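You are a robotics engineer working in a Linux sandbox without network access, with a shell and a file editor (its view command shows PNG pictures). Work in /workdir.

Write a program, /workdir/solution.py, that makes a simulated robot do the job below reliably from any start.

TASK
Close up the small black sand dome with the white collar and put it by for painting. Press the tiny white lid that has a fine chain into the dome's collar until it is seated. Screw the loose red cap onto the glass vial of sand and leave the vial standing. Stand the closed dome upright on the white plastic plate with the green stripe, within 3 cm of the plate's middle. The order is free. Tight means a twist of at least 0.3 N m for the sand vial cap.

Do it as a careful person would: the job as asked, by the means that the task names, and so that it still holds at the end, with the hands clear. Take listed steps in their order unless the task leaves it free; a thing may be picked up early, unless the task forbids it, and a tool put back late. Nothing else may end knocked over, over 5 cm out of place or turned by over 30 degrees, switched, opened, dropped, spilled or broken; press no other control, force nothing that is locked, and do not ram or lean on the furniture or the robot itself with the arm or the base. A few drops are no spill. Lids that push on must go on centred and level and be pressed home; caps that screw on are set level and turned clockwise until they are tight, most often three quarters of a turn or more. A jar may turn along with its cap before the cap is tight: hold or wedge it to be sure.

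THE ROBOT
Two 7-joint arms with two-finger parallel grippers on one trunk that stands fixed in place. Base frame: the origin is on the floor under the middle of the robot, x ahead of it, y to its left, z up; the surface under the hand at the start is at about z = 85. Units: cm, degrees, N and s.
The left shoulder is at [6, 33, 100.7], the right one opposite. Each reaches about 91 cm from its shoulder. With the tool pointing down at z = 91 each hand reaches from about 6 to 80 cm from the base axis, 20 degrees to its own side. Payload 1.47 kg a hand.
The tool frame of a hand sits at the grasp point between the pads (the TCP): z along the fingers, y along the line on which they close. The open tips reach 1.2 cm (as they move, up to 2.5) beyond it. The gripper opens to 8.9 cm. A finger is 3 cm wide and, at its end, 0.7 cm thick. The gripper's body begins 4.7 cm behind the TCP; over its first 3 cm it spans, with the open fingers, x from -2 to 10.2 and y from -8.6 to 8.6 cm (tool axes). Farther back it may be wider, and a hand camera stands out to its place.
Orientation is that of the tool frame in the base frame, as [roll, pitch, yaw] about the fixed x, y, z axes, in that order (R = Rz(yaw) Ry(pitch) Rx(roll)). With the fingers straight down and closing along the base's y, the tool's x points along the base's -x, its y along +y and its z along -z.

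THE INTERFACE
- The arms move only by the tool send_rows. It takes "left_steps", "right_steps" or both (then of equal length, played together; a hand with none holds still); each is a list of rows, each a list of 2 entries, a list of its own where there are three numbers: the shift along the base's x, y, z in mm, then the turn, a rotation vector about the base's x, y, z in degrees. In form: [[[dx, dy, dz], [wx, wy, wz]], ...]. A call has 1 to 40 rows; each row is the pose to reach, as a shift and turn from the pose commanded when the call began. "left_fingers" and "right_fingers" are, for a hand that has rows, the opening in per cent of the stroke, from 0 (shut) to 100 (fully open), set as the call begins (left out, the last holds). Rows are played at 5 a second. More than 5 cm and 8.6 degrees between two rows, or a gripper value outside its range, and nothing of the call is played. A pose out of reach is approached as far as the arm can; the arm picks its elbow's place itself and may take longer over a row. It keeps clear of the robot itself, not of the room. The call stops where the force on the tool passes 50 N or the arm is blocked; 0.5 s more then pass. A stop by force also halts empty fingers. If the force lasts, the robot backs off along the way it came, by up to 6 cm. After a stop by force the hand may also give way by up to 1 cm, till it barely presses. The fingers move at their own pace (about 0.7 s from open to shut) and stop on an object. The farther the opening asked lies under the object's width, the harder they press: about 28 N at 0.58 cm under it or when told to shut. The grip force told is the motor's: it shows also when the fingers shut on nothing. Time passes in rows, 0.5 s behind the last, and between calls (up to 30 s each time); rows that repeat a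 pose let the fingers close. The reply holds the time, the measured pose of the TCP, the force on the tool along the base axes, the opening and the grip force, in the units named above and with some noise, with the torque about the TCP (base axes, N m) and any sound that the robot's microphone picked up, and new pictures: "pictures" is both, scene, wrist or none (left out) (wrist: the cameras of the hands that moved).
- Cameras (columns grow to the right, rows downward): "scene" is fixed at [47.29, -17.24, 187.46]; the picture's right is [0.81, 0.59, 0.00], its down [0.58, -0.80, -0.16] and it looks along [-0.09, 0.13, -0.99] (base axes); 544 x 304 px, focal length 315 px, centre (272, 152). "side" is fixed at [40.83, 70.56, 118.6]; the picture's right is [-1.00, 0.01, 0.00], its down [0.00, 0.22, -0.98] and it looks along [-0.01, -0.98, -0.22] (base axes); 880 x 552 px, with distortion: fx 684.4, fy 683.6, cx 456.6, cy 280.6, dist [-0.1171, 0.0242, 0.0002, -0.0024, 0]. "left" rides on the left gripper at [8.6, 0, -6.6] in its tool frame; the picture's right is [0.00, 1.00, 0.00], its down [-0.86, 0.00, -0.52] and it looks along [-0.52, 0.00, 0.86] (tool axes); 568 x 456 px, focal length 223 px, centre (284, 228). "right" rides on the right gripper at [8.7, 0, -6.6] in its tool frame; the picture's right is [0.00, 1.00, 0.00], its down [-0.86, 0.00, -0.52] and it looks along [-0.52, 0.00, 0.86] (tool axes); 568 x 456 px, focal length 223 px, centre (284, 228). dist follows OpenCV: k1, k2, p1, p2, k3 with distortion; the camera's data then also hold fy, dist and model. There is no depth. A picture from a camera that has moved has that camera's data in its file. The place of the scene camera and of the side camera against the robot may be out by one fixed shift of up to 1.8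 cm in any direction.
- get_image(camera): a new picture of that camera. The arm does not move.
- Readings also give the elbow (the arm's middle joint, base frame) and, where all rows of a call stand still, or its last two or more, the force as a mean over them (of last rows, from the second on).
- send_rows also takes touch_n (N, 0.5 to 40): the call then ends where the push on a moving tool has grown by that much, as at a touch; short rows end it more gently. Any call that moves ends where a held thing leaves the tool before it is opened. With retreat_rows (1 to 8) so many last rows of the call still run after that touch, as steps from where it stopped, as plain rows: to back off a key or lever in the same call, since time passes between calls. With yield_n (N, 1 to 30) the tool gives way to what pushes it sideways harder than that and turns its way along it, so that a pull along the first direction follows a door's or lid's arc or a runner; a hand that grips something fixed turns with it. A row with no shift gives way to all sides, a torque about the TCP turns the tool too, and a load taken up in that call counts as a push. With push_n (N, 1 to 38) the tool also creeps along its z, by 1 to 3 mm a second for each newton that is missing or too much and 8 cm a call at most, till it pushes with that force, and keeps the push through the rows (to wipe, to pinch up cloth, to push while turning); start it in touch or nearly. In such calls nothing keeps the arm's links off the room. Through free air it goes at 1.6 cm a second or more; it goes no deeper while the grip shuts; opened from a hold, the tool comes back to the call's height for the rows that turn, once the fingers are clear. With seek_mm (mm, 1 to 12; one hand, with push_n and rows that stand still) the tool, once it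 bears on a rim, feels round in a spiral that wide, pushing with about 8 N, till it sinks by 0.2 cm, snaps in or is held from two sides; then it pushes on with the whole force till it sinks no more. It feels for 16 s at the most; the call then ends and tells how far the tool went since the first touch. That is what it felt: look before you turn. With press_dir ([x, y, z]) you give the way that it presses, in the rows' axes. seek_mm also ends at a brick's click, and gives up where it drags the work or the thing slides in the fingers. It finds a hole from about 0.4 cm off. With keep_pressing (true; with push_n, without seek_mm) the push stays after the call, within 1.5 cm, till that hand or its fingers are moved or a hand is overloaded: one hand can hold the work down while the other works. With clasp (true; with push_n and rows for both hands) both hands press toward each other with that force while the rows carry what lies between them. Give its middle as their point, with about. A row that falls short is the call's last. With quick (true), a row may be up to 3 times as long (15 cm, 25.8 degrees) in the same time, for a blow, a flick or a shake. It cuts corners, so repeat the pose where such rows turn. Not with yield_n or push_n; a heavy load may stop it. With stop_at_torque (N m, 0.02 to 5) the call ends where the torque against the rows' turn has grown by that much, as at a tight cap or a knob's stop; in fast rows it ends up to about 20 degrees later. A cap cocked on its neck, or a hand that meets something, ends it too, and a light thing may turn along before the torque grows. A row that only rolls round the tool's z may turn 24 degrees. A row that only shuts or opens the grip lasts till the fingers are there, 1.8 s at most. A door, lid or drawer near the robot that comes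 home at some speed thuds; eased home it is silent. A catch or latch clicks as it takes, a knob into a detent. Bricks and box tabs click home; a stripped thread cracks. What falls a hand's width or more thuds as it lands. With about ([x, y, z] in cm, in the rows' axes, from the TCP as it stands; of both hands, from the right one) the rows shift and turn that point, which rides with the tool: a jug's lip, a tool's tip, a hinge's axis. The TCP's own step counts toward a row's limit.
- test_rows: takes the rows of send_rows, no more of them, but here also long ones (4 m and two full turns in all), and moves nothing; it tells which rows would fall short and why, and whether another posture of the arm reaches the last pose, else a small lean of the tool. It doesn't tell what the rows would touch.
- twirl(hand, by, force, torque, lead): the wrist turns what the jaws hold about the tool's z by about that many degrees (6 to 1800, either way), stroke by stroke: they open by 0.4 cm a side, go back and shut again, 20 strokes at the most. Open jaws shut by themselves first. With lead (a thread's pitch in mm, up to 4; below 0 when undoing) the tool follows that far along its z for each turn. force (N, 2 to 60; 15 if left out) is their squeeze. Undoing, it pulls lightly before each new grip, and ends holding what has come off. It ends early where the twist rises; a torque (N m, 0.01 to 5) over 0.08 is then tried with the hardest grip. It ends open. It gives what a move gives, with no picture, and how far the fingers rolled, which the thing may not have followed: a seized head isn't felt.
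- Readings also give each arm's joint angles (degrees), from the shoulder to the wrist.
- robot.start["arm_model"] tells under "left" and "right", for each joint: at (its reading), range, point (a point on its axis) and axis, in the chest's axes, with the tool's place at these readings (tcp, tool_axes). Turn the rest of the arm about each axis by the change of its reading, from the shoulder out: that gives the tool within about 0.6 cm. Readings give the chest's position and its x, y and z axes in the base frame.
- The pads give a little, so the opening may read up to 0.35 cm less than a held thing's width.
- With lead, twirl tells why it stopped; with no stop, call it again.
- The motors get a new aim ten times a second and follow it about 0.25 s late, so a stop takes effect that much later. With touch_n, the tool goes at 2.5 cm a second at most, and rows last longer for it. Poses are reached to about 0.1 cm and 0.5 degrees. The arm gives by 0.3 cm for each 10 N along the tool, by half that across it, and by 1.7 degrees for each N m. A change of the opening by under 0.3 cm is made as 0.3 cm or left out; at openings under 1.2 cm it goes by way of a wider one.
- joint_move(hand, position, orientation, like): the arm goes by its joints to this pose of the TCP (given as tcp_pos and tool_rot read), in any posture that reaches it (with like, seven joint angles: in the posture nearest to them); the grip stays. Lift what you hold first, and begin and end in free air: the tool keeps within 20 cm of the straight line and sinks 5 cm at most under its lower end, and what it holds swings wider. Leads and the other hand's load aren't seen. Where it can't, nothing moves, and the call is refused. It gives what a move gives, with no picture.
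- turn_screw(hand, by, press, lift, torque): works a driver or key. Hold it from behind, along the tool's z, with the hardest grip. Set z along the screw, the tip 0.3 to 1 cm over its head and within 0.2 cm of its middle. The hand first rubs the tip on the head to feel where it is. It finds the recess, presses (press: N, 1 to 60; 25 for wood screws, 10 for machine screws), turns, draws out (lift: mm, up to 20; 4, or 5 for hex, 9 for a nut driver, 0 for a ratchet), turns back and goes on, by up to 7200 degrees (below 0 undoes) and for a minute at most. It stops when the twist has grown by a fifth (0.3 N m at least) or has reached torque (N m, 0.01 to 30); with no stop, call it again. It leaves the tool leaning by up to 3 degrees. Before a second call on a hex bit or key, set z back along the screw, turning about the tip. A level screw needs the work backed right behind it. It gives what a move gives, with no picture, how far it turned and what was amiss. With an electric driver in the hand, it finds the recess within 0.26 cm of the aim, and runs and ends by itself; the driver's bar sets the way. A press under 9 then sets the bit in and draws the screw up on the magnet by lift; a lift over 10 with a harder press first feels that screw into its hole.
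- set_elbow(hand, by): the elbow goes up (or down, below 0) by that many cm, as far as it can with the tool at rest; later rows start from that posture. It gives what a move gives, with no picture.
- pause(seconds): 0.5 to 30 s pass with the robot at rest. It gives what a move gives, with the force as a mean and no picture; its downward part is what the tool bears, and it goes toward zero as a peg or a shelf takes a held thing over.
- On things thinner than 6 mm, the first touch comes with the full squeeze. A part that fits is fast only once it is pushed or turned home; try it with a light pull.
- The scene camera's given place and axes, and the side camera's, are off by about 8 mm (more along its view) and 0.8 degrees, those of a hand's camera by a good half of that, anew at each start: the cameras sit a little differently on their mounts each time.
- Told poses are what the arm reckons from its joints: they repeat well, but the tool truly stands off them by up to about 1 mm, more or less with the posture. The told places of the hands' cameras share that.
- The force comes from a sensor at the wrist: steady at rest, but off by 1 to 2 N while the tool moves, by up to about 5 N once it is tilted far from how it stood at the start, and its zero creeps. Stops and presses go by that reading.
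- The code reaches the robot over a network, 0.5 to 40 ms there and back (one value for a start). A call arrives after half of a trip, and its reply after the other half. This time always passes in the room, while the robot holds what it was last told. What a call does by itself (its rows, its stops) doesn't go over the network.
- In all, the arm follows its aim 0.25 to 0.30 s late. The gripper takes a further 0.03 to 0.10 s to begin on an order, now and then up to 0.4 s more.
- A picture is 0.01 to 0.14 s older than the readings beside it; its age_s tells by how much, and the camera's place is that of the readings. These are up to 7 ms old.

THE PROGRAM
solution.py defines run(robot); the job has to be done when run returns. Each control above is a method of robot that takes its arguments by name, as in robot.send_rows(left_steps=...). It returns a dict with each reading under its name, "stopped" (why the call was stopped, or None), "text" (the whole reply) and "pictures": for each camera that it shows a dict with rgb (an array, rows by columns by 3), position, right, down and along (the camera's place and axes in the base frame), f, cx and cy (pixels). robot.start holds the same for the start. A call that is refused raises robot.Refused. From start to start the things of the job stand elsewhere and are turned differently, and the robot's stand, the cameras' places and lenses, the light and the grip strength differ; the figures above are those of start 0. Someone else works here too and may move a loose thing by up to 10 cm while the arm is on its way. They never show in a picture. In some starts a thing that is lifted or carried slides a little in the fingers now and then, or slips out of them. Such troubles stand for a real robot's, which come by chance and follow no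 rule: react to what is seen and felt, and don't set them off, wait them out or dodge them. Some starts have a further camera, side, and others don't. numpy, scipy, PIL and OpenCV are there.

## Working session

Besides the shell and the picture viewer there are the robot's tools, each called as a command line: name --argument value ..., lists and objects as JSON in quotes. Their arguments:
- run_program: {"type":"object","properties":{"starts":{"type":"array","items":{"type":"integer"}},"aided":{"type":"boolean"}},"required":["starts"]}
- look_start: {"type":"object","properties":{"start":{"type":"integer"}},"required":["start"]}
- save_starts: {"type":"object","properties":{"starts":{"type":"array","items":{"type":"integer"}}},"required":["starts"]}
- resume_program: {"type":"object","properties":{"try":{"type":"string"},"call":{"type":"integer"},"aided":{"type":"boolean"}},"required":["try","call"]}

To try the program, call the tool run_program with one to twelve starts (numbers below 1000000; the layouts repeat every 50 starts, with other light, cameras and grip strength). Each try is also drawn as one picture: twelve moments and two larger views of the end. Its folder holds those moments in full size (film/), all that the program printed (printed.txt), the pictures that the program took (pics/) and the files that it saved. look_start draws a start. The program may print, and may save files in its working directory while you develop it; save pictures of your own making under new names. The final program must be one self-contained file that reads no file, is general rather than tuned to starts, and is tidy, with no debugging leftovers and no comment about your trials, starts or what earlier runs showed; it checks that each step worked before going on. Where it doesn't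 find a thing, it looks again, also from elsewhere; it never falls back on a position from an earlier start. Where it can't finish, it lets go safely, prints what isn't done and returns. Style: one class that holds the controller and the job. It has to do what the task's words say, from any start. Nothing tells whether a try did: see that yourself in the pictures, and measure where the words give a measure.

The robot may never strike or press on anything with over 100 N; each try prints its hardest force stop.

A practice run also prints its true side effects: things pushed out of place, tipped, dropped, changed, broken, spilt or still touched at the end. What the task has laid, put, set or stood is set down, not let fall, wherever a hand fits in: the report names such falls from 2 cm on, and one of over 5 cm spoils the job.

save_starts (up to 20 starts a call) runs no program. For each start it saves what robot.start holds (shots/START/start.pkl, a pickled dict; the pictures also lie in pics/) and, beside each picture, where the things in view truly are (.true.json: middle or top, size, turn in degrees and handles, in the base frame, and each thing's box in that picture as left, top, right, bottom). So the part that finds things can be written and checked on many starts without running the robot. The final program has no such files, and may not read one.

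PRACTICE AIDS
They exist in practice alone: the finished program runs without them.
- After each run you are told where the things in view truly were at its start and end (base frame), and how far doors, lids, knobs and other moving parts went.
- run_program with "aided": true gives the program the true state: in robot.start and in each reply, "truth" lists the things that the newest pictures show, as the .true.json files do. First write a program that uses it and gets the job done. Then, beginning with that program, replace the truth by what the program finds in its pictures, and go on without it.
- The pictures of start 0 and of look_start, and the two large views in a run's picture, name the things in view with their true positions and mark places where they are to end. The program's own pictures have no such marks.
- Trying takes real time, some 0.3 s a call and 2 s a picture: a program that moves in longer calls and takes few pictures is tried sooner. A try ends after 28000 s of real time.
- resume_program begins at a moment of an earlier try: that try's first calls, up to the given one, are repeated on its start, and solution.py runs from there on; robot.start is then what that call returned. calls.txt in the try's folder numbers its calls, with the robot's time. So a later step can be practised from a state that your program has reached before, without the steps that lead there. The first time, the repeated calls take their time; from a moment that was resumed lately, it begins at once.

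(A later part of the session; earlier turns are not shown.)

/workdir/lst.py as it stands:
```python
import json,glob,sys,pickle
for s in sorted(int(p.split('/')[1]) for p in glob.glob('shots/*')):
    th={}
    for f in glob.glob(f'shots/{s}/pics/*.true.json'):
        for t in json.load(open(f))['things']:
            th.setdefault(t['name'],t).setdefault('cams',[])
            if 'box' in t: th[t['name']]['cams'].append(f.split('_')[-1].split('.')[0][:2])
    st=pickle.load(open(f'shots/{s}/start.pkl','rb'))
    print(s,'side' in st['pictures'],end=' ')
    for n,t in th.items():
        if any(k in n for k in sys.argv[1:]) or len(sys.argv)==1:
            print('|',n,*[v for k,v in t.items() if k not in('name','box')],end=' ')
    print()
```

```bash
cd /workdir; python3 lst.py chain | tail -10; python3 lst.py 'sand vial' 'sand dome' plate 'steam' 'memo' | sed -e 's/\[.si[^]]*\]//g' -e 's/\[.sc[^]]*\]//g' | cut -c1-500; python3 - <<'E'
from PIL import Image
import json
W=Image.new('RGB',(1760,1104+552))
for i,s in enumerate([11,12,13,14,15,16]):
    W.paste(Image.open(f'/workdir/shots/{s}/pics/000_side.png'),(880*(i%2),552*(i//2)))
W.save('/tmp/a.png')
E
```

```text
20 True 
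21 True 
22 True 
23 True | chained dome lid [68.6, 21.3, 86.0] [1.4, 1.4, 1.7] 19.0 76 [84.9, 87.2] ['ri', 'le'] 
24 True 
25 True | chained dome lid [68.6, 16.3, 86.0] [1.4, 1.4, 1.7] 19.0 76 [84.9, 87.2] ['sc', 'le'] 
26 True | lid chain toggle [61.9, 20.4, 85.6] turns [0.19, 0.98, 0.06] [61.9, 20.3, 85.6] -9.2 [0.0, 110.0] ['si'] 
27 True 
28 True 
29 True 
0 True | sand dome [36.9, 5.0, 87.2] [4.5, 4.5, 4.4] -89.0 0 [85.0, 89.4]  | sand vial [33.6, -18.5, 88.3] [2.8, 2.8, 6.6] 174.0 0 [85.0, 91.6]  | styrene plate [45.9, -35.5, 85.2] [12.0, 8.4, 0.4] 99.0 0 [85.0, 85.4]  | sand vial cap [51.0, -23.0, 85.5] [2.9, 2.9, 1.1] -90.0 0 [85.0, 86.1]  | ruled memo pad [64.7, 13.5, 85.2] [10.5, 14.8, 0.4] -128.0 0 [85.0, 85.4]  
1 True | sand dome [55.9, 11.8, 87.2] [4.5, 4.5, 4.4] -68.0 0 [85.0, 89.4]  | sand vial [49.5, -14.3, 88.3] [2.8, 2.8, 6.6] 123.0 0 [85.0, 91.6]  | styrene plate [42.0, 5.5, 85.2] [12.0, 8.4, 0.4] 64.0 0 [85.0, 85.4]  | sand vial cap [56.0, -13.0, 85.5] [2.9, 2.9, 1.1] -90.0 0 [85.0, 86.1]  
2 True | sand dome [37.4, 6.8, 87.2] [4.5, 4.5, 4.4] 75.0 0 [85.0, 89.4]  | sand vial [48.3, -4.7, 88.3] [2.8, 2.8, 6.6] -24.0 0 [85.0, 91.6]  | styrene plate [46.0, -32.0, 85.2] [12.0, 8.4, 0.4] -2.0 0 [85.0, 85.4]  | sand vial cap [51.0, -23.0, 85.5] [2.9, 2.9, 1.1] -90.0 0 [85.0, 86.1]  | ruled memo pad [64.7, 13.5, 85.2] [10.5, 14.8, 0.4] -128.0 0 [85.0, 85.4]  | steam dome [69.4, 10.6, 89.4] [7.0, 6.5, 8.1] -124.0 0 [85.4, 93.5]  
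3 True | sand dome [52.6, 8.5, 87.2] [4.5, 4.5, 4.4] 170.0 0 [85.0, 89.4]  | sand vial [38.4, 4.2, 88.3] [2.8, 2.8, 6.6] 139.0 0 [85.0, 91.6]  | styrene plate [40.7, -6.3, 85.2] [12.0, 8.4, 0.4] 110.0 0 [85.0, 85.4]  | sand vial cap [56.0, -13.0, 85.5] [2.9, 2.9, 1.1] -90.0 0 [85.0, 86.1]  | ruled memo pad [69.7, 23.5, 85.2] [10.5, 14.8, 0.4] -128.0 0 [85.0, 85.4]  | steam dome [74.4, 20.6, 89.4] [7.0, 6.5, 8.1] -124.0 0 [85.4, 93.5]  
4 True | sand dome [54.8, 8.5, 87.2] [4.5, 4.5, 4.4] -120.0 0 [85.0, 89.4]  | sand vial [42.8, -21.9, 88.3] [2.8, 2.8, 6.6] 72.0 0 [85.0, 91.6]  | styrene plate [44.4, -5.7, 85.2] [12.0, 8.4, 0.4] 5.0 0 [85.0, 85.4]  | sand vial cap [56.0, -18.0, 85.5] [2.9, 2.9, 1.1] -90.0 0 [85.0, 86.1]  | ruled memo pad [69.7, 18.5, 85.2] [10.5, 14.8, 0.4] -128.0 0 [85.0, 85.4]  
5 True | sand dome [57.2, -5.8, 87.2] [4.5, 4.5, 4.4] 63.0 0 [85.0, 89.4]  | sand vial [51.2, -13.2, 88.3] [2.8, 2.8, 6.6] -29.0 0 [85.0, 91.6]  | styrene plate [44.3, -27.5, 85.2] [12.0, 8.4, 0.4] -175.0 0 [85.0, 85.4]  | sand vial cap [56.0, -23.0, 85.5] [2.9, 2.9, 1.1] -90.0 0 [85.0, 86.1]  
6 True | sand dome [52.3, 4.6, 87.2] [4.5, 4.5, 4.4] -109.0 0 [85.0, 89.4]  | sand vial [41.9, 1.8, 88.3] [2.8, 2.8, 6.6] 29.0 0 [85.0, 91.6]  | styrene plate [35.5, 14.5, 85.2] [12.0, 8.4, 0.4] -54.0 0 [85.0, 85.4]  | sand vial cap [51.0, -13.0, 85.5] [2.9, 2.9, 1.1] -90.0 0 [85.0, 86.1]  | ruled memo pad [64.7, 23.5, 85.2] [10.5, 14.8, 0.4] -128.0 0 [85.0, 85.4]  | steam dome [69.4, 20.6, 89.4] [7.0, 6.5, 8.1] -124.0 0 [85.4, 93.5]  
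7 True | sand dome [46.4, -1.7, 87.2] [4.5, 4.5, 4.4] -150.0 0 [85.0, 89.4]  | sand vial [47.5, 5.9, 88.3] [2.8, 2.8, 6.6] 42.0 0 [85.0, 91.6]  | styrene plate [47.7, -21.4, 85.2] [12.0, 8.4, 0.4] -87.0 0 [85.0, 85.4]  | sand vial cap [56.0, -18.0, 85.5] [2.9, 2.9, 1.1] -90.0 0 [85.0, 86.1]  | ruled memo pad [69.7, 18.5, 85.2] [10.5, 14.8, 0.4] -128.0 0 [85.0, 85.4]  
8 True | sand dome [38.4, -0.3, 87.2] [4.5, 4.5, 4.4] 150.0 0 [85.0, 89.4]  | sand vial [45.3, 1.3, 88.3] [2.8, 2.8, 6.6] -165.0 0 [85.0, 91.6]  | styrene plate [33.8, -26.3, 85.2] [12.0, 8.4, 0.4] 89.0 0 [85.0, 85.4]  | sand vial cap [51.0, -23.0, 85.5] [2.9, 2.9, 1.1] -90.0 0 [85.0, 86.1]  | ruled memo pad [64.7, 13.5, 85.2] [10.5, 14.8, 0.4] -128.0 0 [85.0, 85.4]  | steam dome [69.4, 10.6, 89.4] [7.0, 6.5, 8.1] -124.0 0 [85.4, 93.5]  
9 True | sand dome [38.9, 7.4, 87.2] [4.5, 4.5, 4.4] -53.0 0 [85.0, 89.4]  | sand vial [51.8, -17.5, 88.3] [2.8, 2.8, 6.6] -66.0 0 [85.0, 91.6]  | styrene plate [46.0, -33.7, 85.2] [12.0, 8.4, 0.4] -55.0 0 [85.0, 85.4]  | sand vial cap [51.0, -23.0, 85.5] [2.9, 2.9, 1.1] -90.0 0 [85.0, 86.1]  | ruled memo pad [64.7, 13.5, 85.2] [10.5, 14.8, 0.4] -128.0 0 [85.0, 85.4]  | steam dome [69.4, 10.6, 89.4] [7.0, 6.5, 8.1] -124.0 0 [85.4, 93.5]  
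10 True | sand dome [49.4, 4.7, 87.2] [4.5, 4.5, 4.4] 146.0 0 [85.0, 89.4]  | sand vial [53.0, -12.8, 88.3] [2.8, 2.8, 6.6] 22.0 0 [85.0, 91.6]  | styrene plate [50.4, -31.8, 85.2] [12.0, 8.4, 0.4] -170.0 0 [85.0, 85.4]  | sand vial cap [56.0, -23.0, 85.5] [2.9, 2.9, 1.1] -90.0 0 [85.0, 86.1]  | ruled memo pad [69.7, 13.5, 85.2] [10.5, 14.8, 0.4] -128.0 0 [85.0, 85.4]  | steam dome [74.4, 10.6, 89.4] [7.0, 6.5, 8.1] -124.0 0 [85.4, 93.5]  
11 True | sand dome [39.6, -3.4, 87.2] [4.5, 4.5, 4.4] 10.0 0 [85.0, 89.4]  | sand vial [47.6, -8.1, 88.3] [2.8, 2.8, 6.6] -149.0 0 [85.0, 91.6]  | styrene plate [36.7, -29.1, 85.2] [12.0, 8.4, 0.4] 84.0 0 [85.0, 85.4]  | sand vial cap [51.0, -23.0, 85.5] [2.9, 2.9, 1.1] -90.0 0 [85.0, 86.1]  | ruled memo pad [64.7, 13.5, 85.2] [10.5, 14.8, 0.4] -128.0 0 [85.0, 85.4]  | steam dome [69.4, 10.6, 89.4] [7.0, 6.5, 8.1] -124.0 0 [85.4, 93.5]  
12 True | sand dome [38.4, 14.4, 87.2] [4.5, 4.5, 4.4] 119.0 0 [85.0, 89.4]  | sand vial [43.5, 1.6, 88.3] [2.8, 2.8, 6.6] 83.0 0 [85.0, 91.6]  | styrene plate [36.2, -10.4, 85.2] [12.0, 8.4, 0.4] -174.0 0 [85.0, 85.4]  | sand vial cap [51.0, -13.0, 85.5] [2.9, 2.9, 1.1] -90.0 0 [85.0, 86.1]  | ruled memo pad [64.7, 23.5, 85.2] [10.5, 14.8, 0.4] -128.0 0 [85.0, 85.4]  | steam dome [69.4, 20.6, 89.4] [7.0, 6.5, 8.1] -124.0 0 [85.4, 93.5]  
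13 True | sand dome [43.7, -2.2, 87.2] [4.5, 4.5, 4.4] -51.0 0 [85.0, 89.4]  | sand vial [38.8, -17.7, 88.3] [2.8, 2.8, 6.6] -37.0 0 [85.0, 91.6]  | styrene plate [40.7, -28.8, 85.2] [12.0, 8.4, 0.4] -92.0 0 [85.0, 85.4]  | steam dome [69.4, 15.6, 89.4] [7.0, 6.5, 8.1] -124.0 0 [85.4, 93.5]  | ruled memo pad [64.7, 18.5, 85.2] [10.5, 14.8, 0.4] -128.0 0 [85.0, 85.4]  | sand vial cap [51.0, -18.0, 85.5] [2.9, 2.9, 1.1] -90.0 0 [85.0, 86.1]  
14 True | sand dome [31.0, 1.3, 87.2] [4.5, 4.5, 4.4] -70.0 0 [85.0, 89.4]  | sand vial [34.0, -19.1, 88.3] [2.8, 2.8, 6.6] 54.0 0 [85.0, 91.6]  | styrene plate [36.2, -12.1, 85.2] [12.0, 8.4, 0.4] -3.0 0 [85.0, 85.4]  | sand vial cap [46.0, -23.0, 85.5] [2.9, 2.9, 1.1] -90.0 0 [85.0, 86.1]  | ruled memo pad [59.7, 13.5, 85.2] [10.5, 14.8, 0.4] -128.0 0 [85.0, 85.4]  | steam dome [64.4, 10.6, 89.4] [7.0, 6.5, 8.1] -124.0 0 [85.4, 93.5]  
15 True | sand dome [45.1, -0.7, 87.2] [4.5, 4.5, 4.4] -54.0 0 [85.0, 89.4]  | sand vial [54.5, -1.6, 88.3] [2.8, 2.8, 6.6] 179.0 0 [85.0, 91.6]  | styrene plate [42.5, -34.1, 85.2] [12.0, 8.4, 0.4] -8.0 0 [85.0, 85.4]  | sand vial cap [56.0, -18.0, 85.5] [2.9, 2.9, 1.1] -90.0 0 [85.0, 86.1]  | ruled memo pad [69.7, 18.5, 85.2] [10.5, 14.8, 0.4] -128.0 0 [85.0, 85.4]  | steam dome [74.4, 15.6, 89.4] [7.0, 6.5, 8.1] -124.0 0 [85.4, 93.5]  
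16 True | sand dome [41.8, -5.2, 87.2] [4.5, 4.5, 4.4] 130.0 0 [85.0, 89.4]  | sand vial [51.0, 12.7, 88.3] [2.8, 2.8, 6.6] -172.0 0 [85.0, 91.6]  | styrene plate [38.7, -17.4, 85.2] [12.0, 8.4, 0.4] -2.0 0 [85.0, 85.4]  | sand vial cap [51.0, -23.0, 85.5] [2.9, 2.9, 1.1] -90.0 0 [85.0, 86.1]  | ruled memo pad [64.7, 13.5, 85.2] [10.5, 14.8, 0.4] -128.0 0 [85.0, 85.4]  | steam dome [69.4, 10.6, 89.4] [7.0, 6.5, 8.1] -124.0 0 [85.4, 93.5]  
17 True | sand dome [44.7, 7.1, 87.2] [4.5, 4.5, 4.4] -101.0 0 [85.0, 89.4]  | sand vial [58.1, 7.2, 88.3] [2.8, 2.8, 6.6] 52.0 0 [85.0, 91.6]  | styrene plate [43.6, -17.9, 85.2] [12.0, 8.4, 0.4] 31.0 0 [85.0, 85.4]  | sand vial cap [56.0, -23.0, 85.5] [2.9, 2.9, 1.1] -90.0 0 [85.0, 86.1]  | ruled memo pad [69.7, 13.5, 85.2] [10.5, 14.8, 0.4] -128.0 0 [85.0, 85.4]  | steam dome [74.4, 10.6, 89.4] [7.0, 6.5, 8.1] -124.0 0 [85.4, 93.5]  
18 True | sand dome [40.3, 7.2, 87.2] [4.5, 4.5, 4.4] -152.0 0 [85.0, 89.4]  | sand vial [56.3, -30.1, 88.3] [2.8, 2.8, 6.6] -57.0 0 [85.0, 91.6]  | styrene plate [43.5, -34.0, 85.2] [12.0, 8.4, 0.4] -87.0 0 [85.0, 85.4]  | ruled memo pad [69.7, 13.5, 85.2] [10.5, 14.8, 0.4] -128.0 0 [85.0, 85.4]  | steam dome [74.4, 10.6, 89.4] [7.0, 6.5, 8.1] -124.0 0 [85.4, 93.5]  | sand vial cap [56.0, -23.0, 85.5] [2.9, 2.9, 1.1] -90.0 0 [85.0, 86.1]  
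19 True | sand dome [41.2, 9.4, 87.2] [4.5, 4.5, 4.4] -169.0 0 [85.0, 89.4]  | sand vial [46.1, 17.9, 88.3] [2.8, 2.8, 6.6] 99.0 0 [85.0, 91.6]  | styrene plate [42.3, -8.2, 85.2] [12.0, 8.4, 0.4] -163.0 0 [85.0, 85.4]  | sand vial cap [51.0, -18.0, 85.5] [2.9, 2.9, 1.1] -90.0 0 [85.0, 86.1]  
20 True | sand dome [43.5, -0.6, 87.2] [4.5, 4.5, 4.4] -80.0 0 [85.0, 89.4]  | sand vial [50.1, -30.8, 88.3] [2.8, 2.8, 6.6] -161.0 0 [85.0, 91.6]  | styrene plate [39.8, -38.4, 85.2] [12.0, 8.4, 0.4] 166.0 0 [85.0, 85.4]  | sand vial cap [51.0, -23.0, 85.5] [2.9, 2.9, 1.1] -90.0 0 [85.0, 86.1]  | ruled memo pad [64.7, 13.5, 85.2] [10.5, 14.8, 0.4] -128.0 0 [85.0, 85.4]  | steam dome [69.4, 10.6, 89.4] [7.0, 6.5, 8.1] -124.0 0 [85.4, 93.5]  
21 True | sand dome [44.2, 6.0, 87.2] [4.5, 4.5, 4.4] -97.0 0 [85.0, 89.4]  | sand vial [51.4, -17.8, 88.3] [2.8, 2.8, 6.6] 148.0 0 [85.0, 91.6]  | styrene plate [34.9, -20.3, 85.2] [12.0, 8.4, 0.4] 62.0 0 [85.0, 85.4]  | sand vial cap [51.0, -13.0, 85.5] [2.9, 2.9, 1.1] -90.0 0 [85.0, 86.1]  | ruled memo pad [64.7, 23.5, 85.2] [10.5, 14.8, 0.4] -128.0 0 [85.0, 85.4]  | steam dome [69.4, 20.6, 89.4] [7.0, 6.5, 8.1] -124.0 0 [85.4, 93.5]  
22 True | sand dome [45.0, -11.7, 87.2] [4.5, 4.5, 4.4] 112.0 0 [85.0, 89.4]  | sand vial [43.0, -21.8, 88.3] [2.8, 2.8, 6.6] 51.0 0 [85.0, 91.6]  | styrene plate [36.9, 1.2, 85.2] [12.0, 8.4, 0.4] 113.0 0 [85.0, 85.4]  | sand vial cap [51.0, -23.0, 85.5] [2.9, 2.9, 1.1] -90.0 0 [85.0, 86.1]  
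23 True | sand dome [36.7, 10.9, 87.2] [4.5, 4.5, 4.4] 145.0 0 [85.0, 89.4]  | sand vial [51.9, -27.5, 88.3] [2.8, 2.8, 6.6] 21.0 0 [85.0, 91.6]  | styrene plate [37.0, -11.6, 85.2] [12.0, 8.4, 0.4] 8.0 0 [85.0, 85.4]  | sand vial cap [51.0, -18.0, 85.5] [2.9, 2.9, 1.1] -90.0 0 [85.0, 86.1]  | ruled memo pad [64.7, 18.5, 85.2] [10.5, 14.8, 0.4] -128.0 0 [85.0, 85.4]  | steam dome [69.4, 15.6, 89.4] [7.0, 6.5, 8.1] -124.0 0 [85.4, 93.5]  
24 True | sand dome [48.0, 8.1, 87.2] [4.5, 4.5, 4.4] 169.0 0 [85.0, 89.4]  | sand vial [31.6, 8.1, 88.3] [2.8, 2.8, 6.6] 35.0 0 [85.0, 91.6]  | styrene plate [48.0, -24.0, 85.2] [12.0, 8.4, 0.4] 117.0 0 [85.0, 85.4]  | sand vial cap [51.0, -13.0, 85.5] [2.9, 2.9, 1.1] -90.0 0 [85.0, 86.1]  | ruled memo pad [64.7, 23.5, 85.2] [10.5, 14.8, 0.4] -128.0 0 [85.0, 85.4]  | steam dome [69.4, 20.6, 89.4] [7.0, 6.5, 8.1] -124.0 0 [85.4, 93.5]  
25 True | sand dome [46.4, 2.1, 87.2] [4.5, 4.5, 4.4] -80.0 0 [85.0, 89.4]  | sand vial [47.6, 13.3, 88.3] [2.8, 2.8, 6.6] -93.0 0 [85.0, 91.6]  | styrene plate [34.7, -28.1, 85.2] [12.0, 8.4, 0.4] 5.0 0 [85.0, 85.4]  | sand vial cap [51.0, -23.0, 85.5] [2.9, 2.9, 1.1] -90.0 0 [85.0, 86.1]  | ruled memo pad [64.7, 13.5, 85.2] [10.5, 14.8, 0.4] -128.0 0 [85.0, 85.4]  | steam dome [69.4, 10.6, 89.4] [7.0, 6.5, 8.1] -124.0 0 [85.4, 93.5]  
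26 True | sand dome [34.3, -0.4, 87.2] [4.5, 4.5, 4.4] 158.0 0 [85.0, 89.4]  | sand vial [31.6, 10.3, 88.3] [2.8, 2.8, 6.6] 170.0 0 [85.0, 91.6]  | styrene plate [34.1, -23.0, 85.2] [12.0, 8.4, 0.4] -141.0 0 [85.0, 85.4]  | sand vial cap [46.0, -18.0, 85.5] [2.9, 2.9, 1.1] -90.0 0 [85.0, 86.1]  | steam dome [64.4, 15.6, 89.4] [7.0, 6.5, 8.1] -124.0 0 [85.4, 93.5]  | ruled memo pad [59.7, 18.5, 85.2] [10.5, 14.8, 0.4] -128.0 0 [85.0, 85.4]  
27 True | sand dome [51.5, -11.8, 87.2] [4.5, 4.5, 4.4] 143.0 0 [85.0, 89.4]  | sand vial [57.3, 8.0, 88.3] [2.8, 2.8, 6.6] -102.0 0 [85.0, 91.6]  | styrene plate [40.8, -7.1, 85.2] [12.0, 8.4, 0.4] 173.0 0 [85.0, 85.4]  | sand vial cap [56.0, -23.0, 85.5] [2.9, 2.9, 1.1] -90.0 0 [85.0, 86.1]  
28 True | sand dome [45.0, 8.0, 87.2] [4.5, 4.5, 4.4] 62.0 0 [85.0, 89.4]  | sand vial [39.6, -17.9, 88.3] [2.8, 2.8, 6.6] 61.0 0 [85.0, 91.6]  | styrene plate [35.8, 8.7, 85.2] [12.0, 8.4, 0.4] -108.0 0 [85.0, 85.4]  | sand vial cap [51.0, -13.0, 85.5] [2.9, 2.9, 1.1] -90.0 0 [85.0, 86.1]  | steam dome [69.4, 20.6, 89.4] [7.0, 6.5, 8.1] -124.0 0 [85.4, 93.5]  | ruled memo pad [64.7, 23.5, 85.2] [10.5, 14.8, 0.4] -128.0 0 [85.0, 85.4]  
29 True | sand dome [56.2, 11.1, 87.2] [4.5, 4.5, 4.4] 106.0 0 [85.0, 89.4]  | sand vial [48.4, -20.7, 88.3] [2.8, 2.8, 6.6] -62.0 0 [85.0, 91.6]  | styrene plate [42.5, 11.6, 85.2] [12.0, 8.4, 0.4] -81.0 0 [85.0, 85.4]  | sand vial cap [56.0, -13.0, 85.5] [2.9, 2.9, 1.1] -90.0 0 [85.0, 86.1]  | ruled memo pad [69.7, 23.5, 85.2] [10.5, 14.8, 0.4] -128.0 0 [85.0, 85.4]  | steam dome [74.4, 20.6, 89.4] [7.0, 6.5, 8.1] -124.0 0 [85.4, 93.5]  
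```

View /tmp/a.png

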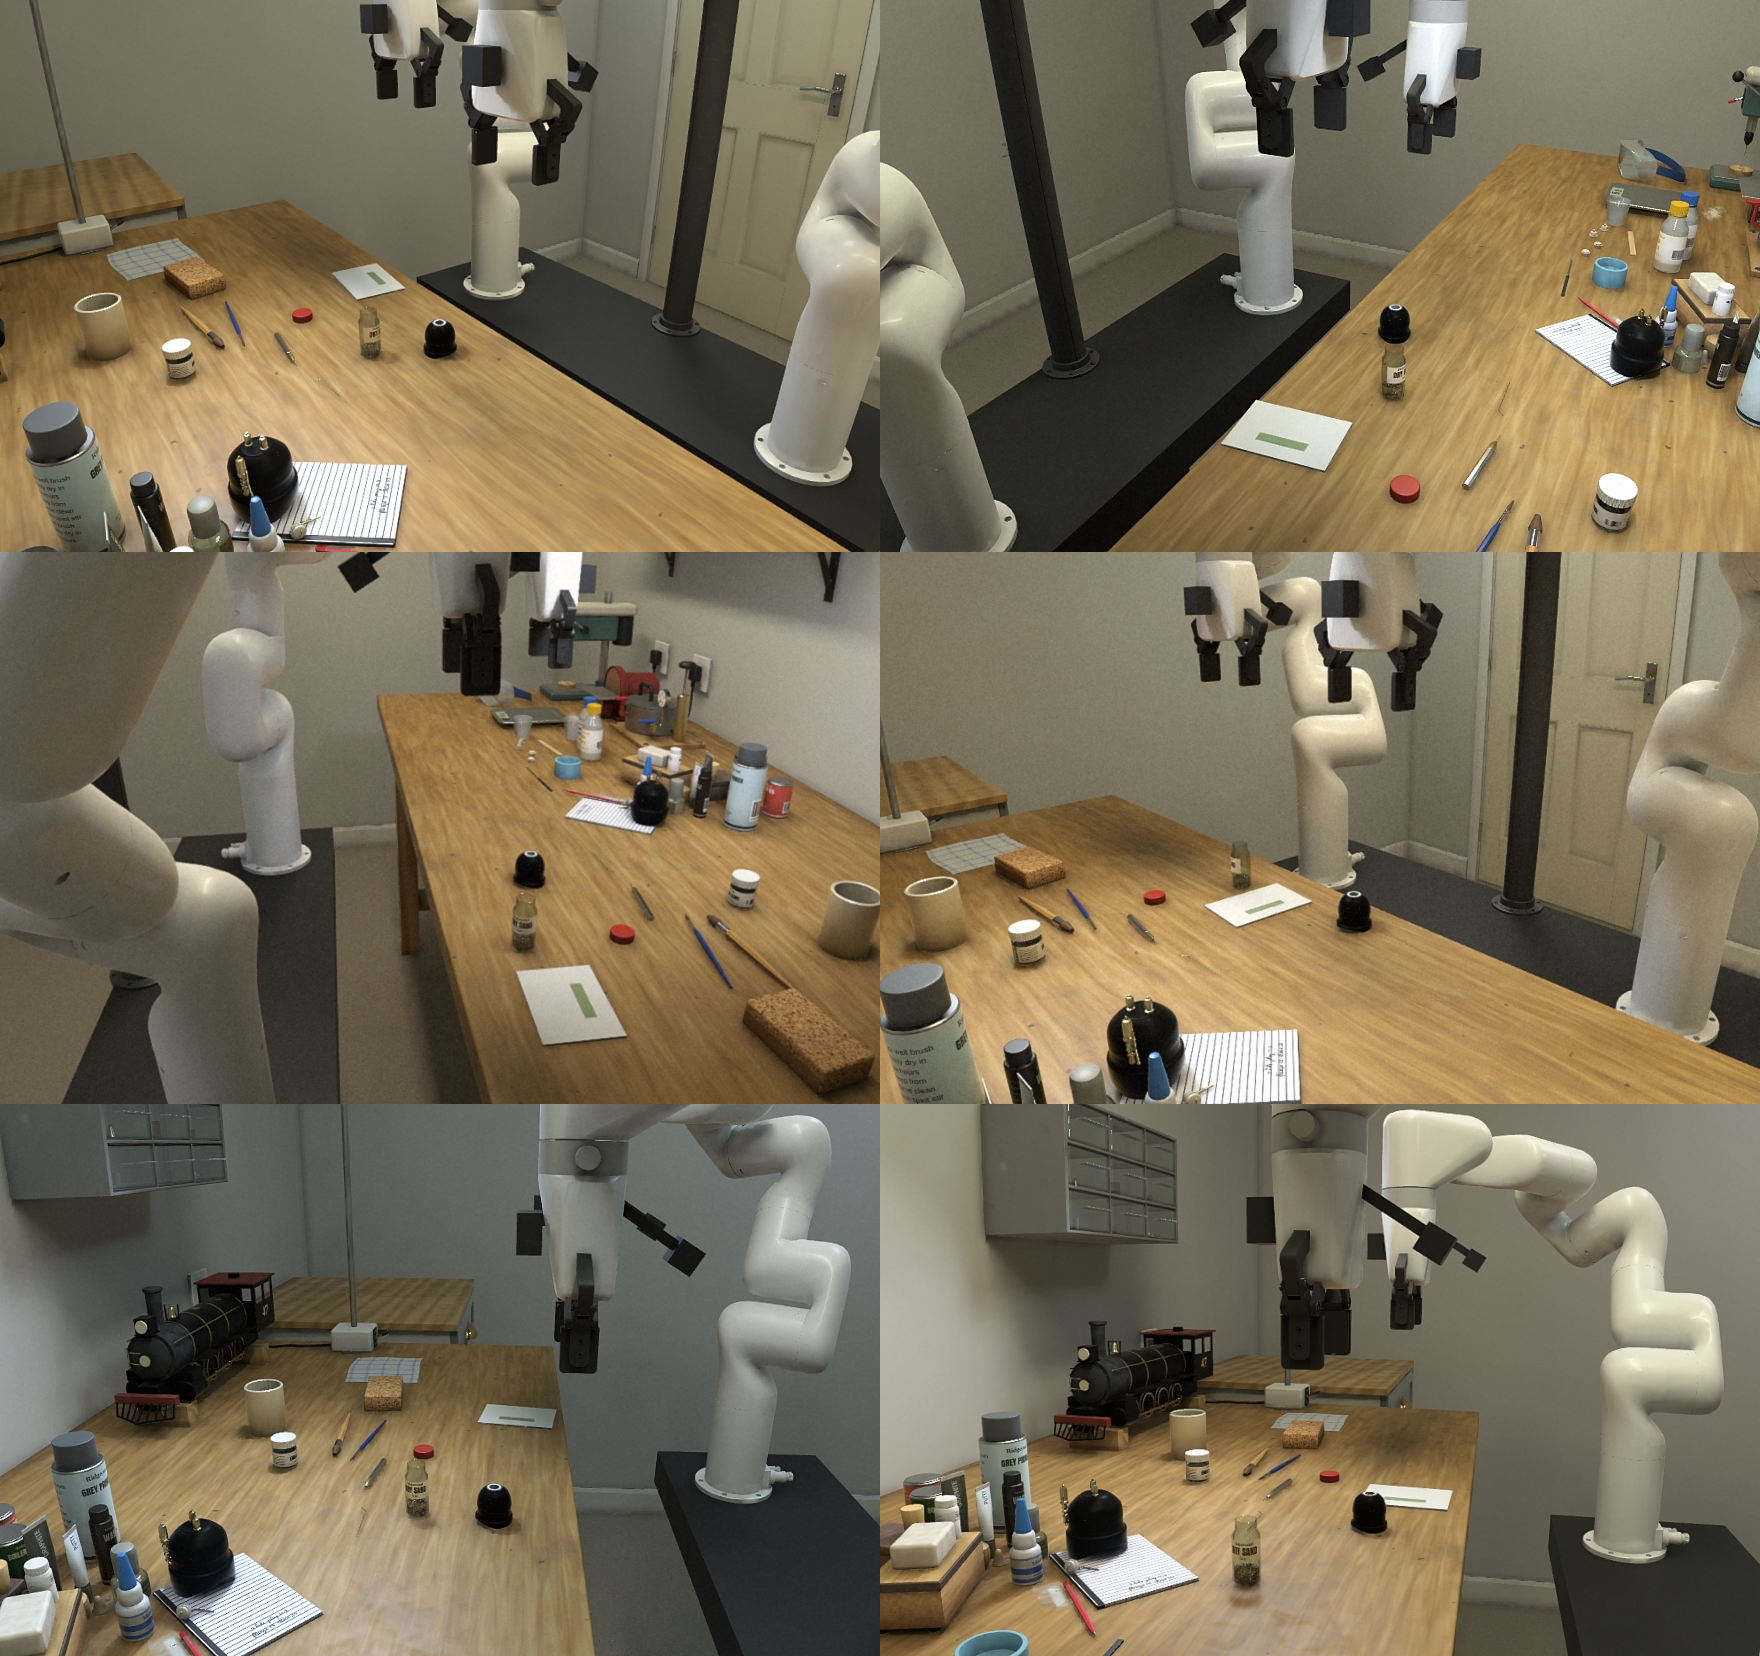

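```bash
cd /workdir; mkdir -p dev; cat > dev/base.py <<'E'
import numpy as np, pickle, json
from scipy.spatial.transform import Rotation as Rot
def unit(v):
    v=np.asarray(v,float); return v/np.linalg.norm(v)
def frame(z,x):
    z=unit(z); x=np.asarray(x,float); x=unit(x-z*(x@z)); return np.column_stack([x,np.cross(z,x),z])
def down(yaw=0,lean=0):
    R=Rot.from_euler('z',yaw,degrees=True)*Rot.from_euler('y',-lean,degrees=True)
    return R.as_matrix()@np.diag([-1.,1,-1])
class B:
    def __init__(s,robot):
        s.r=robot; s.last=robot.start; s.n=0
    def pose(s,h):
        return np.array(s.last[h+'_tcp_pos'],float), Rot.from_euler('xyz',s.last[h+'_tool_rot'],degrees=True).as_matrix()
    def move(s,h,p=None,R=None,fingers=None,step=4.0,ang=8.0,hold=1,**kw):
        p0,R0=s.pose(h)
        p=p0 if p is None else np.asarray(p,float); R=R0 if R is None else R
        d=p-p0; w=Rot.from_matrix(R@R0.T).as_rotvec(degrees=True)
        n=int(max(1,np.ceil(np.linalg.norm(d)/step),np.ceil(np.linalg.norm(w)/ang)))
        rows=[[list(map(float,d*10*k/n)),list(map(float,w*k/n))] for k in range(1,n+1)]
        rows+=[rows[-1]]*hold
        a={h+'_steps':rows[:40]}
        if fingers is not None: a[h+'_fingers']=fingers
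        s.last=s.r.send_rows(**a,**kw)
        L=s.last
        print('move',h,np.round(p,2),'->',L[h+'_tcp_pos'],L[h+'_tool_rot'],'F',L[h+'_contact_force'],'gap',L[h+'_finger_gap'],L[h+'_finger_force'],L['stopped'] or '')
        return s.last
    def shot(s,cam,name=None):
        r=s.r.get_image(camera=cam); p=r['pictures'][cam]
        pickle.dump((p,r.get('truth'),{k:v for k,v in s.last.items() if k not in('pictures',)}),open(f'{name or s.n}.pkl','wb')); s.n+=1
        return r
E
cat > dev/e1.py <<'E'
def run(robot):
    b=B(robot)
    lid=np.array([68.6,16.3,86.0])
    b.move('left',[55,16,108],down(0,10),fingers=100)
    r=b.shot('left'); print(r['text']); print(r.keys()); print(r.get('truth'))
    b.move('left',[62,17,100],down(0,10)); b.shot('left')
    b.move('left',[66,17,98],down(0,0)); b.shot('left')
    b.move('left',[68.6,17,98],down(-45,0)); b.shot('left')
    b.move('left',[68.6,17,98],down(-90,0)); b.shot('left')
    b.move('left',[68.6,17,98],down(45,0)); b.shot('left')
    b.move('left',[68.6,17,98],down(0,0)); 
    b.move('left',[65,17,95],down(0,30)); b.shot('left')
    print(b.last['text'])
    b.move('left',[50,5,105],down(0,0));
    b.move('left',[39.6,-3.4,93],down(0,0)); b.shot('left')
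    b.move('left',[46,-8.1,95],down(0,0)); b.shot('left')
    b.move('left',[46,10,105],down(0,0));
    b.move('right',[50,-23,90],down(0,0)); b.shot('right')
    b.move('right',[40,-29,100],down(0,0)); b.shot('right')
E
cat dev/base.py dev/e1.py > solution.py
```

```text
(no output)
```

run_program --starts '[11]' --aided true

```text
start 11: the program ran to its end; ended at 26 s after 25 calls; force stops 0; side effects: none; picture: runs/003_start11/film.png
truly, at the start (base frame, cm): sand dome middle [39.6, -3.4, 87.2], turned 10.0 degrees; sand vial middle [47.6, -8.1, 88.3], turned -149.0 degrees; styrene plate middle [36.7, -29.1, 85.2], turned 84.0 degrees; brass wire offcut middle [56.0, -3.5, 85.2], turned -88.0 degrees; sand vial cap middle [51.0, -23.0, 85.5], turned -90.0 degrees; pin vice middle [56.7, -15.3, 85.4], turned 84.0 degrees; ruled memo pad middle [64.7, 13.5, 85.2], turned -128.0 degrees; steam dome middle [69.4, 10.6, 89.4], turned -124.0 degrees; red marking pen middle [63.7, 22.6, 85.3], turned 136.0 degrees; lid chain toggle middle [66.9, 15.4, 85.6], turned to -9.2 degrees (shut 0.0, open 110.0); needle file middle [56.7, 33.5, 85.1], turned -86.0 degrees; chained dome lid middle [68.6, 16.3, 86.0], turned 19.0 degrees; glue cap middle [72.2, 18.7, 92.0], turned -78.0 degrees; fine paint brush middle [59.9, -27.3, 85.3], turned 82.0 degrees; small parts bag middle [67.4, 21.4, 85.2]; glue bottle middle [72.2, 18.7, 89.1], turned -78.0 degrees
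truly, at the end (base frame, cm): sand dome middle [39.6, -3.4, 87.2], turned 10.0 degrees; sand vial middle [47.6, -8.1, 88.3], turned -149.0 degrees; styrene plate middle [36.7, -29.1, 85.2], turned 84.0 degrees; sand vial cap middle [51.0, -23.0, 85.5], turned -90.0 degrees; fine paint brush middle [59.9, -27.3, 85.3], turned 82.0 degrees; pin vice middle [56.7, -15.3, 85.4], turned 84.0 degrees; brass wire offcut middle [56.0, -3.5, 85.2], turned -88.0 degrees; ruled memo pad middle [64.7, 13.5, 85.2], turned -128.0 degrees; steam dome middle [69.4, 10.6, 89.4], turned -124.0 degrees; soft dusting brush middle [64.5, -29.0, 85.5], turned 96.0 degrees; lid chain toggle middle [66.9, 15.4, 85.6], turned to -9.2 degrees (shut 0.0, open 110.0); red marking pen middle [63.7, 22.6, 85.3], turned 136.0 degrees; sanding block middle [61.0, -45.0, 86.5], turned -82.0 degrees; chained dome lid middle [68.6, 16.3, 86.0], turned 19.0 degrees; glue cap middle [72.2, 18.7, 92.0], turned -78.0 degrees; small parts bag middle [67.4, 21.4, 85.2]
truly, parts that move: lid chain toggle turns from 0 (shut) to 110 (open) degrees: -9.2 at the start, -9.2 to -9.2 on the way, -9.2 at the end
: [14.0, 0.5, 0.3], 'yaw': -86.0, 'tilt': 0, 'foot_top_z': [85.0, 85.3]}, {'name': 'weathering wash bottle cap', 'centre': [79.3, 11.1, 93.0], 'size': [1.9, 1.8, 1.2], 'yaw': -98.0, 'tilt': 0, 'foot_top_z': [92.4, 93.6]}, {'name': 'talc pot', 'centre': [78.8, 21.6, 91.8], 'size': [2.2, 2.3, 3.8], 'yaw': -75.0, 'tilt': 0, 'foot_top_z': [89.9, 93.7]}]
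move left [ 62.  17. 100.] -> [61.97, 16.96, 99.92] [180.0, 9.8, -179.9] F [-0.3, 0.2, 0.2] gap 8.89 0.1 
move left [66. 17. 98.] -> [65.98, 17.0, 98.04] [179.9, 0.3, -179.9] F [0.0, 0.1, 0.4] gap 8.89 0.0 
move left [68.6 17.  98. ] -> [68.11, 17.01, 97.98] [179.9, 0.1, 142.3] F [0.0, 0.2, 0.0] gap 8.89 0.0 
move left [68.6 17.  98. ] -> [68.17, 17.15, 97.97] [179.9, 0.1, 142.2] F [-0.1, 0.1, 0.5] gap 8.89 0.2 
move left [68.6 17.  98. ] -> [68.6, 16.94, 97.99] [-179.9, 0.1, -135.2] F [-0.2, 0.3, -0.1] gap 8.89 0.2 
move left [68.6 17.  98. ] -> [68.6, 16.99, 98.02] [-179.8, 0.0, -179.9] F [0.1, 0.0, 0.2] gap 8.89 0.1 
move left [65. 17. 95.] -> [64.99, 16.98, 95.01] [179.8, 30.0, -180.0] F [-0.1, 0.1, 0.1] gap 8.89 0.0 
clock: 14.8
left_tcp_pos: [64.99, 16.98, 95.01]
left_tool_rot: [179.8, 30.0, -180.0]
left_contact_force: [-0.1, 0.1, 0.1]
left_ft_torque: [-0.01, 0.0, -0.01]
left_finger_gap: 8.89
left_finger_force: 0.0
left_joint angles: [-44.8, 91.0, 111.0, 111.5, -110.9, 96.8, -118.7]
left_elbow: [30.3, 50.19, 102.0]
right_tcp_pos: [34.49, -18.45, 116.78]
right_tool_rot: [180.0, 0.1, -179.9]
right_contact_force: [0.0, 0.1, 0.0]
right_ft_torque: [-0.02, 0.01, 0.0]
right_finger_gap: 8.89
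right_finger_force: 0.0
right_joint angles: [69.6, -32.0, -27.1, 108.6, -14.3, 100.1, -136.5]
right_elbow: [4.21, -44.7, 128.01]
left joints allow a turn about the tool's z of: [60.0, -300.0]
chest position: [-0.0, -0.0, 100.7]
chest axes: [[1.0, 0.0001, 0.0], [-0.0001, 1.0, 0.0], [0.0, 0.0, 1.0]]
move left [ 50.   5. 105.] -> [49.99, 5.02, 105.01] [-179.8, -0.1, 180.0] F [0.0, 0.1, 0.1] gap 8.89 0.1 
move left [39.6 -3.4 93. ] -> [39.59, -3.39, 92.96] [-180.0, -0.1, -179.9] F [0.2, 0.1, 0.0] gap 8.89 0.0 
move left [46.  -8.1 95. ] -> [46.02, -8.1, 95.03] [-180.0, -0.1, -179.9] F [0.4, 0.0, 0.1] gap 8.89 0.0 
move left [ 46.  10. 105.] -> [46.0, 10.01, 104.96] [180.0, 0.1, 179.7] F [0.0, 0.0, 0.1] gap 8.89 0.0 
move right [ 50. -23.  90.] -> [49.98, -23.02, 90.02] [-179.9, 0.0, -179.9] F [-0.1, 0.1, 0.2] gap 8.89 0.1 
move right [ 40. -29. 100.] -> [40.06, -29.02, 99.99] [180.0, 0.2, -179.9] F [0.0, 0.2, -0.1] gap 8.89 0.0
```

```bash
cd /workdir; ls runs/003_start11 runs/003_start11/pics; head -c 2500 runs/003_start11/printed.txt; cat runs/003_start11/calls.txt | cut -c1-200 | head; cat > dev/view.py <<'E'
import sys,pickle,numpy as np,cv2
from PIL import Image
def proj(p,X):
    d=np.asarray(X,float)-p['position']; z=d@p['along']
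    return np.stack([p['cx']+p['f']*(d@p['right'])/z,p['cy']+p['f']*(d@p['down'])/z],-1)
def crop(p,X,half=40,out=480):
    u,v=proj(p,X); k=out/(2*half)
    M=np.array([[k,0,out/2-k*u],[0,k,out/2-k*v]])
    return cv2.warpAffine(p['rgb'],M,(out,out),flags=cv2.INTER_CUBIC)
def sheet(ims,cols,path='/tmp/a.png'):
    h=max(i.shape[0] for i in ims); w=max(i.shape[1] for i in ims)
    rows=-(-len(ims)//cols); W=np.zeros((rows*h,cols*w,3),np.uint8)
    for k,i in enumerate(ims):
        if i.ndim==2: i=np.dstack([i]*3)
        W[k//cols*h:k//cols*h+i.shape[0],k%cols*w:k%cols*w+i.shape[1]]=i
    Image.fromarray(W).save(path)
def load(d,n): return pickle.load(open(f'{d}/{n}.pkl','rb'))
E
cd dev; python3 - <<'E'
from view import *
import glob
d='../runs/003_start11'
ps=[load(d,i)[0] for i in range(11)]
sheet([ps[i]['rgb'] for i in (1,2,3,5,6,7)],3)
sheet([crop(ps[i],[68,16,86],40) for i in (1,2,3,4,5,6)],3,'/tmp/b.png')
E
```

```text
runs/003_start11:
0.pkl
1.pkl
10.pkl
2.pkl
3.pkl
4.pkl
5.pkl
6.pkl
7.pkl
8.pkl
9.pkl
calls.txt
film
film.png
pics
printed.txt
solution.py

runs/003_start11/pics:
000_left.json
000_left.png
000_right.json
000_right.png
000_scene.json
000_scene.png
000_side.json
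000_side.png
002_left.json
002_left.png
004_left.json
004_left.png
006_left.json
006_left.png
009_left.json
009_left.png
011_left.json
011_left.png
013_left.json
013_left.png
017_left.json
017_left.png
021_left.json
021_left.png
023_left.json
023_left.png
027_right.json
027_right.png
029_right.json
029_right.png
move left [ 55.  16. 108.] -> [55.06, 16.07, 108.01] [180.0, 9.8, -179.9] F [0.2, 0.2, 0.6] gap 8.89 0.1 
taken
dict_keys(['stopped', 'text', 'taken', 'truth', 'pictures'])
[{'name': 'sand dome', 'centre': [39.6, -3.4, 87.2], 'size': [4.5, 4.5, 4.4], 'yaw': 10.0, 'tilt': 0, 'foot_top_z': [85.0, 89.4]}, {'name': 'sand vial', 'centre': [47.6, -8.1, 88.3], 'size': [2.8, 2.8, 6.6], 'yaw': -149.0, 'tilt': 0, 'foot_top_z': [85.0, 91.6]}, {'name': 'styrene plate', 'centre': [36.7, -29.1, 85.2], 'size': [12.0, 8.4, 0.4], 'yaw': 84.0, 'tilt': 0, 'foot_top_z': [85.0, 85.4]}, {'name': 'glue cap', 'centre': [72.2, 18.7, 92.0], 'size': [1.6, 1.6, 3.4], 'yaw': -78.0, 'tilt': 0, 'foot_top_z': [90.3, 93.7]}, {'name': 'steam dome', 'centre': [69.4, 10.6, 89.4], 'size': [7.0, 6.5, 8.1], 'yaw': -124.0, 'tilt': 0, 'foot_top_z': [85.4, 93.5]}, {'name': 'ruled memo pad', 'centre': [64.7, 13.5, 85.2], 'size': [10.5, 14.8, 0.4], 'yaw': -128.0, 'tilt': 0, 'foot_top_z': [85.0, 85.4]}, {'name': 'red marking pen', 'centre': [63.7, 22.6, 85.3], 'size': [11.8, 0.6, 0.5], 'yaw': 136.0, 'tilt': 0, 'foot_top_z': [85.0, 85.5]}, {'name': 'lid chain toggle', 'centre': [66.9, 15.4, 85.6], 'moves': 'turns', 'axis': [0.19, 0.98, 0.06], 'pivot': [66.9, 15.3, 85.6], 'now': -9.2, 'shut_open': [0.0, 110.0]}, {'name': 'chained dome lid', 'centre': [68.6, 16.3, 86.0], 'size': [1.4, 1.4, 1.7], 'yaw': 19.0, 'tilt': 76, 'foot_top_z': [84.9, 87.2]}, {'name': 'small parts bag', 'centre': [67.4, 21.4, 85.2], 'corners':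 [[70.5, 20.2, 85.3], [66.1, 24.5, 85.3], [64.3, 22.7, 85.3], [68.7, 18.4, 85.3]], 'top_z': 85.3}, {'name': 'glue bottle', 'centre': [72.2, 18.7, 89.1], 'size': [3.0, 3.0, 8.2], 'yaw': -78.0, 'tilt': 0, 'foot_top_z': [85.0, 93.2]}, {'name': 'cement brush cap', 'centre': [75.6, 13.7, 88.3], 'size': [2.4, 2.4, 5.4], 'yaw': -94.0, 'tilt': 0, 'foot_top_z': [85.6, 91.0]}, {'name': 'talc pot cap', 'centre': [78.8, 21.6, 93.6], 'size': [2.0, 2.0, 0.8], 'yaw': -75.0, 'tilt': 0, 'foot_top_z': [93.2, 94.0]}, {'name': 'needle file', 'centre': [56.7, 33.5, 85.1], 'size': [14.0, 0.5, 0.3], 'yaw': -86.0, 'tilt': 0, 'foot_top_z': [85.0, 85.3]}, {'name': 'weathering wash bottle cap', 'centre': [79.3, 11.1, 93.0], 'size': [1.9, 1.8, 1.2], 'yaw': -98.0, 'tilt': 0, 'foot_top_z': [92.4, 93.6]}, {'name': 'talc pot', 'centre': [78.8, 21.6, 91.8], 'size': [2.2, 2.3, 3.8], 'yaw': -75.0, 'tilt': 0, 'foot_top_z': [89.9, 93.7]}]
move left [ 62.  17. 100.] -> [61.97, 16.96, 99.92] [180.0, 9.8, -179.9] F [-0.3, 0.2, 0.2]1 1.8 s send_rows
2 1.8 s get_image
3 3.1 s send_rows
4 3.1 s get_image
5 4.3 s send_rows
6 4.3 s get_image
7 6.9 s send_rows
8 6.9 s get_image
9 8.4 s send_rows
10 8.4 s get_image
```

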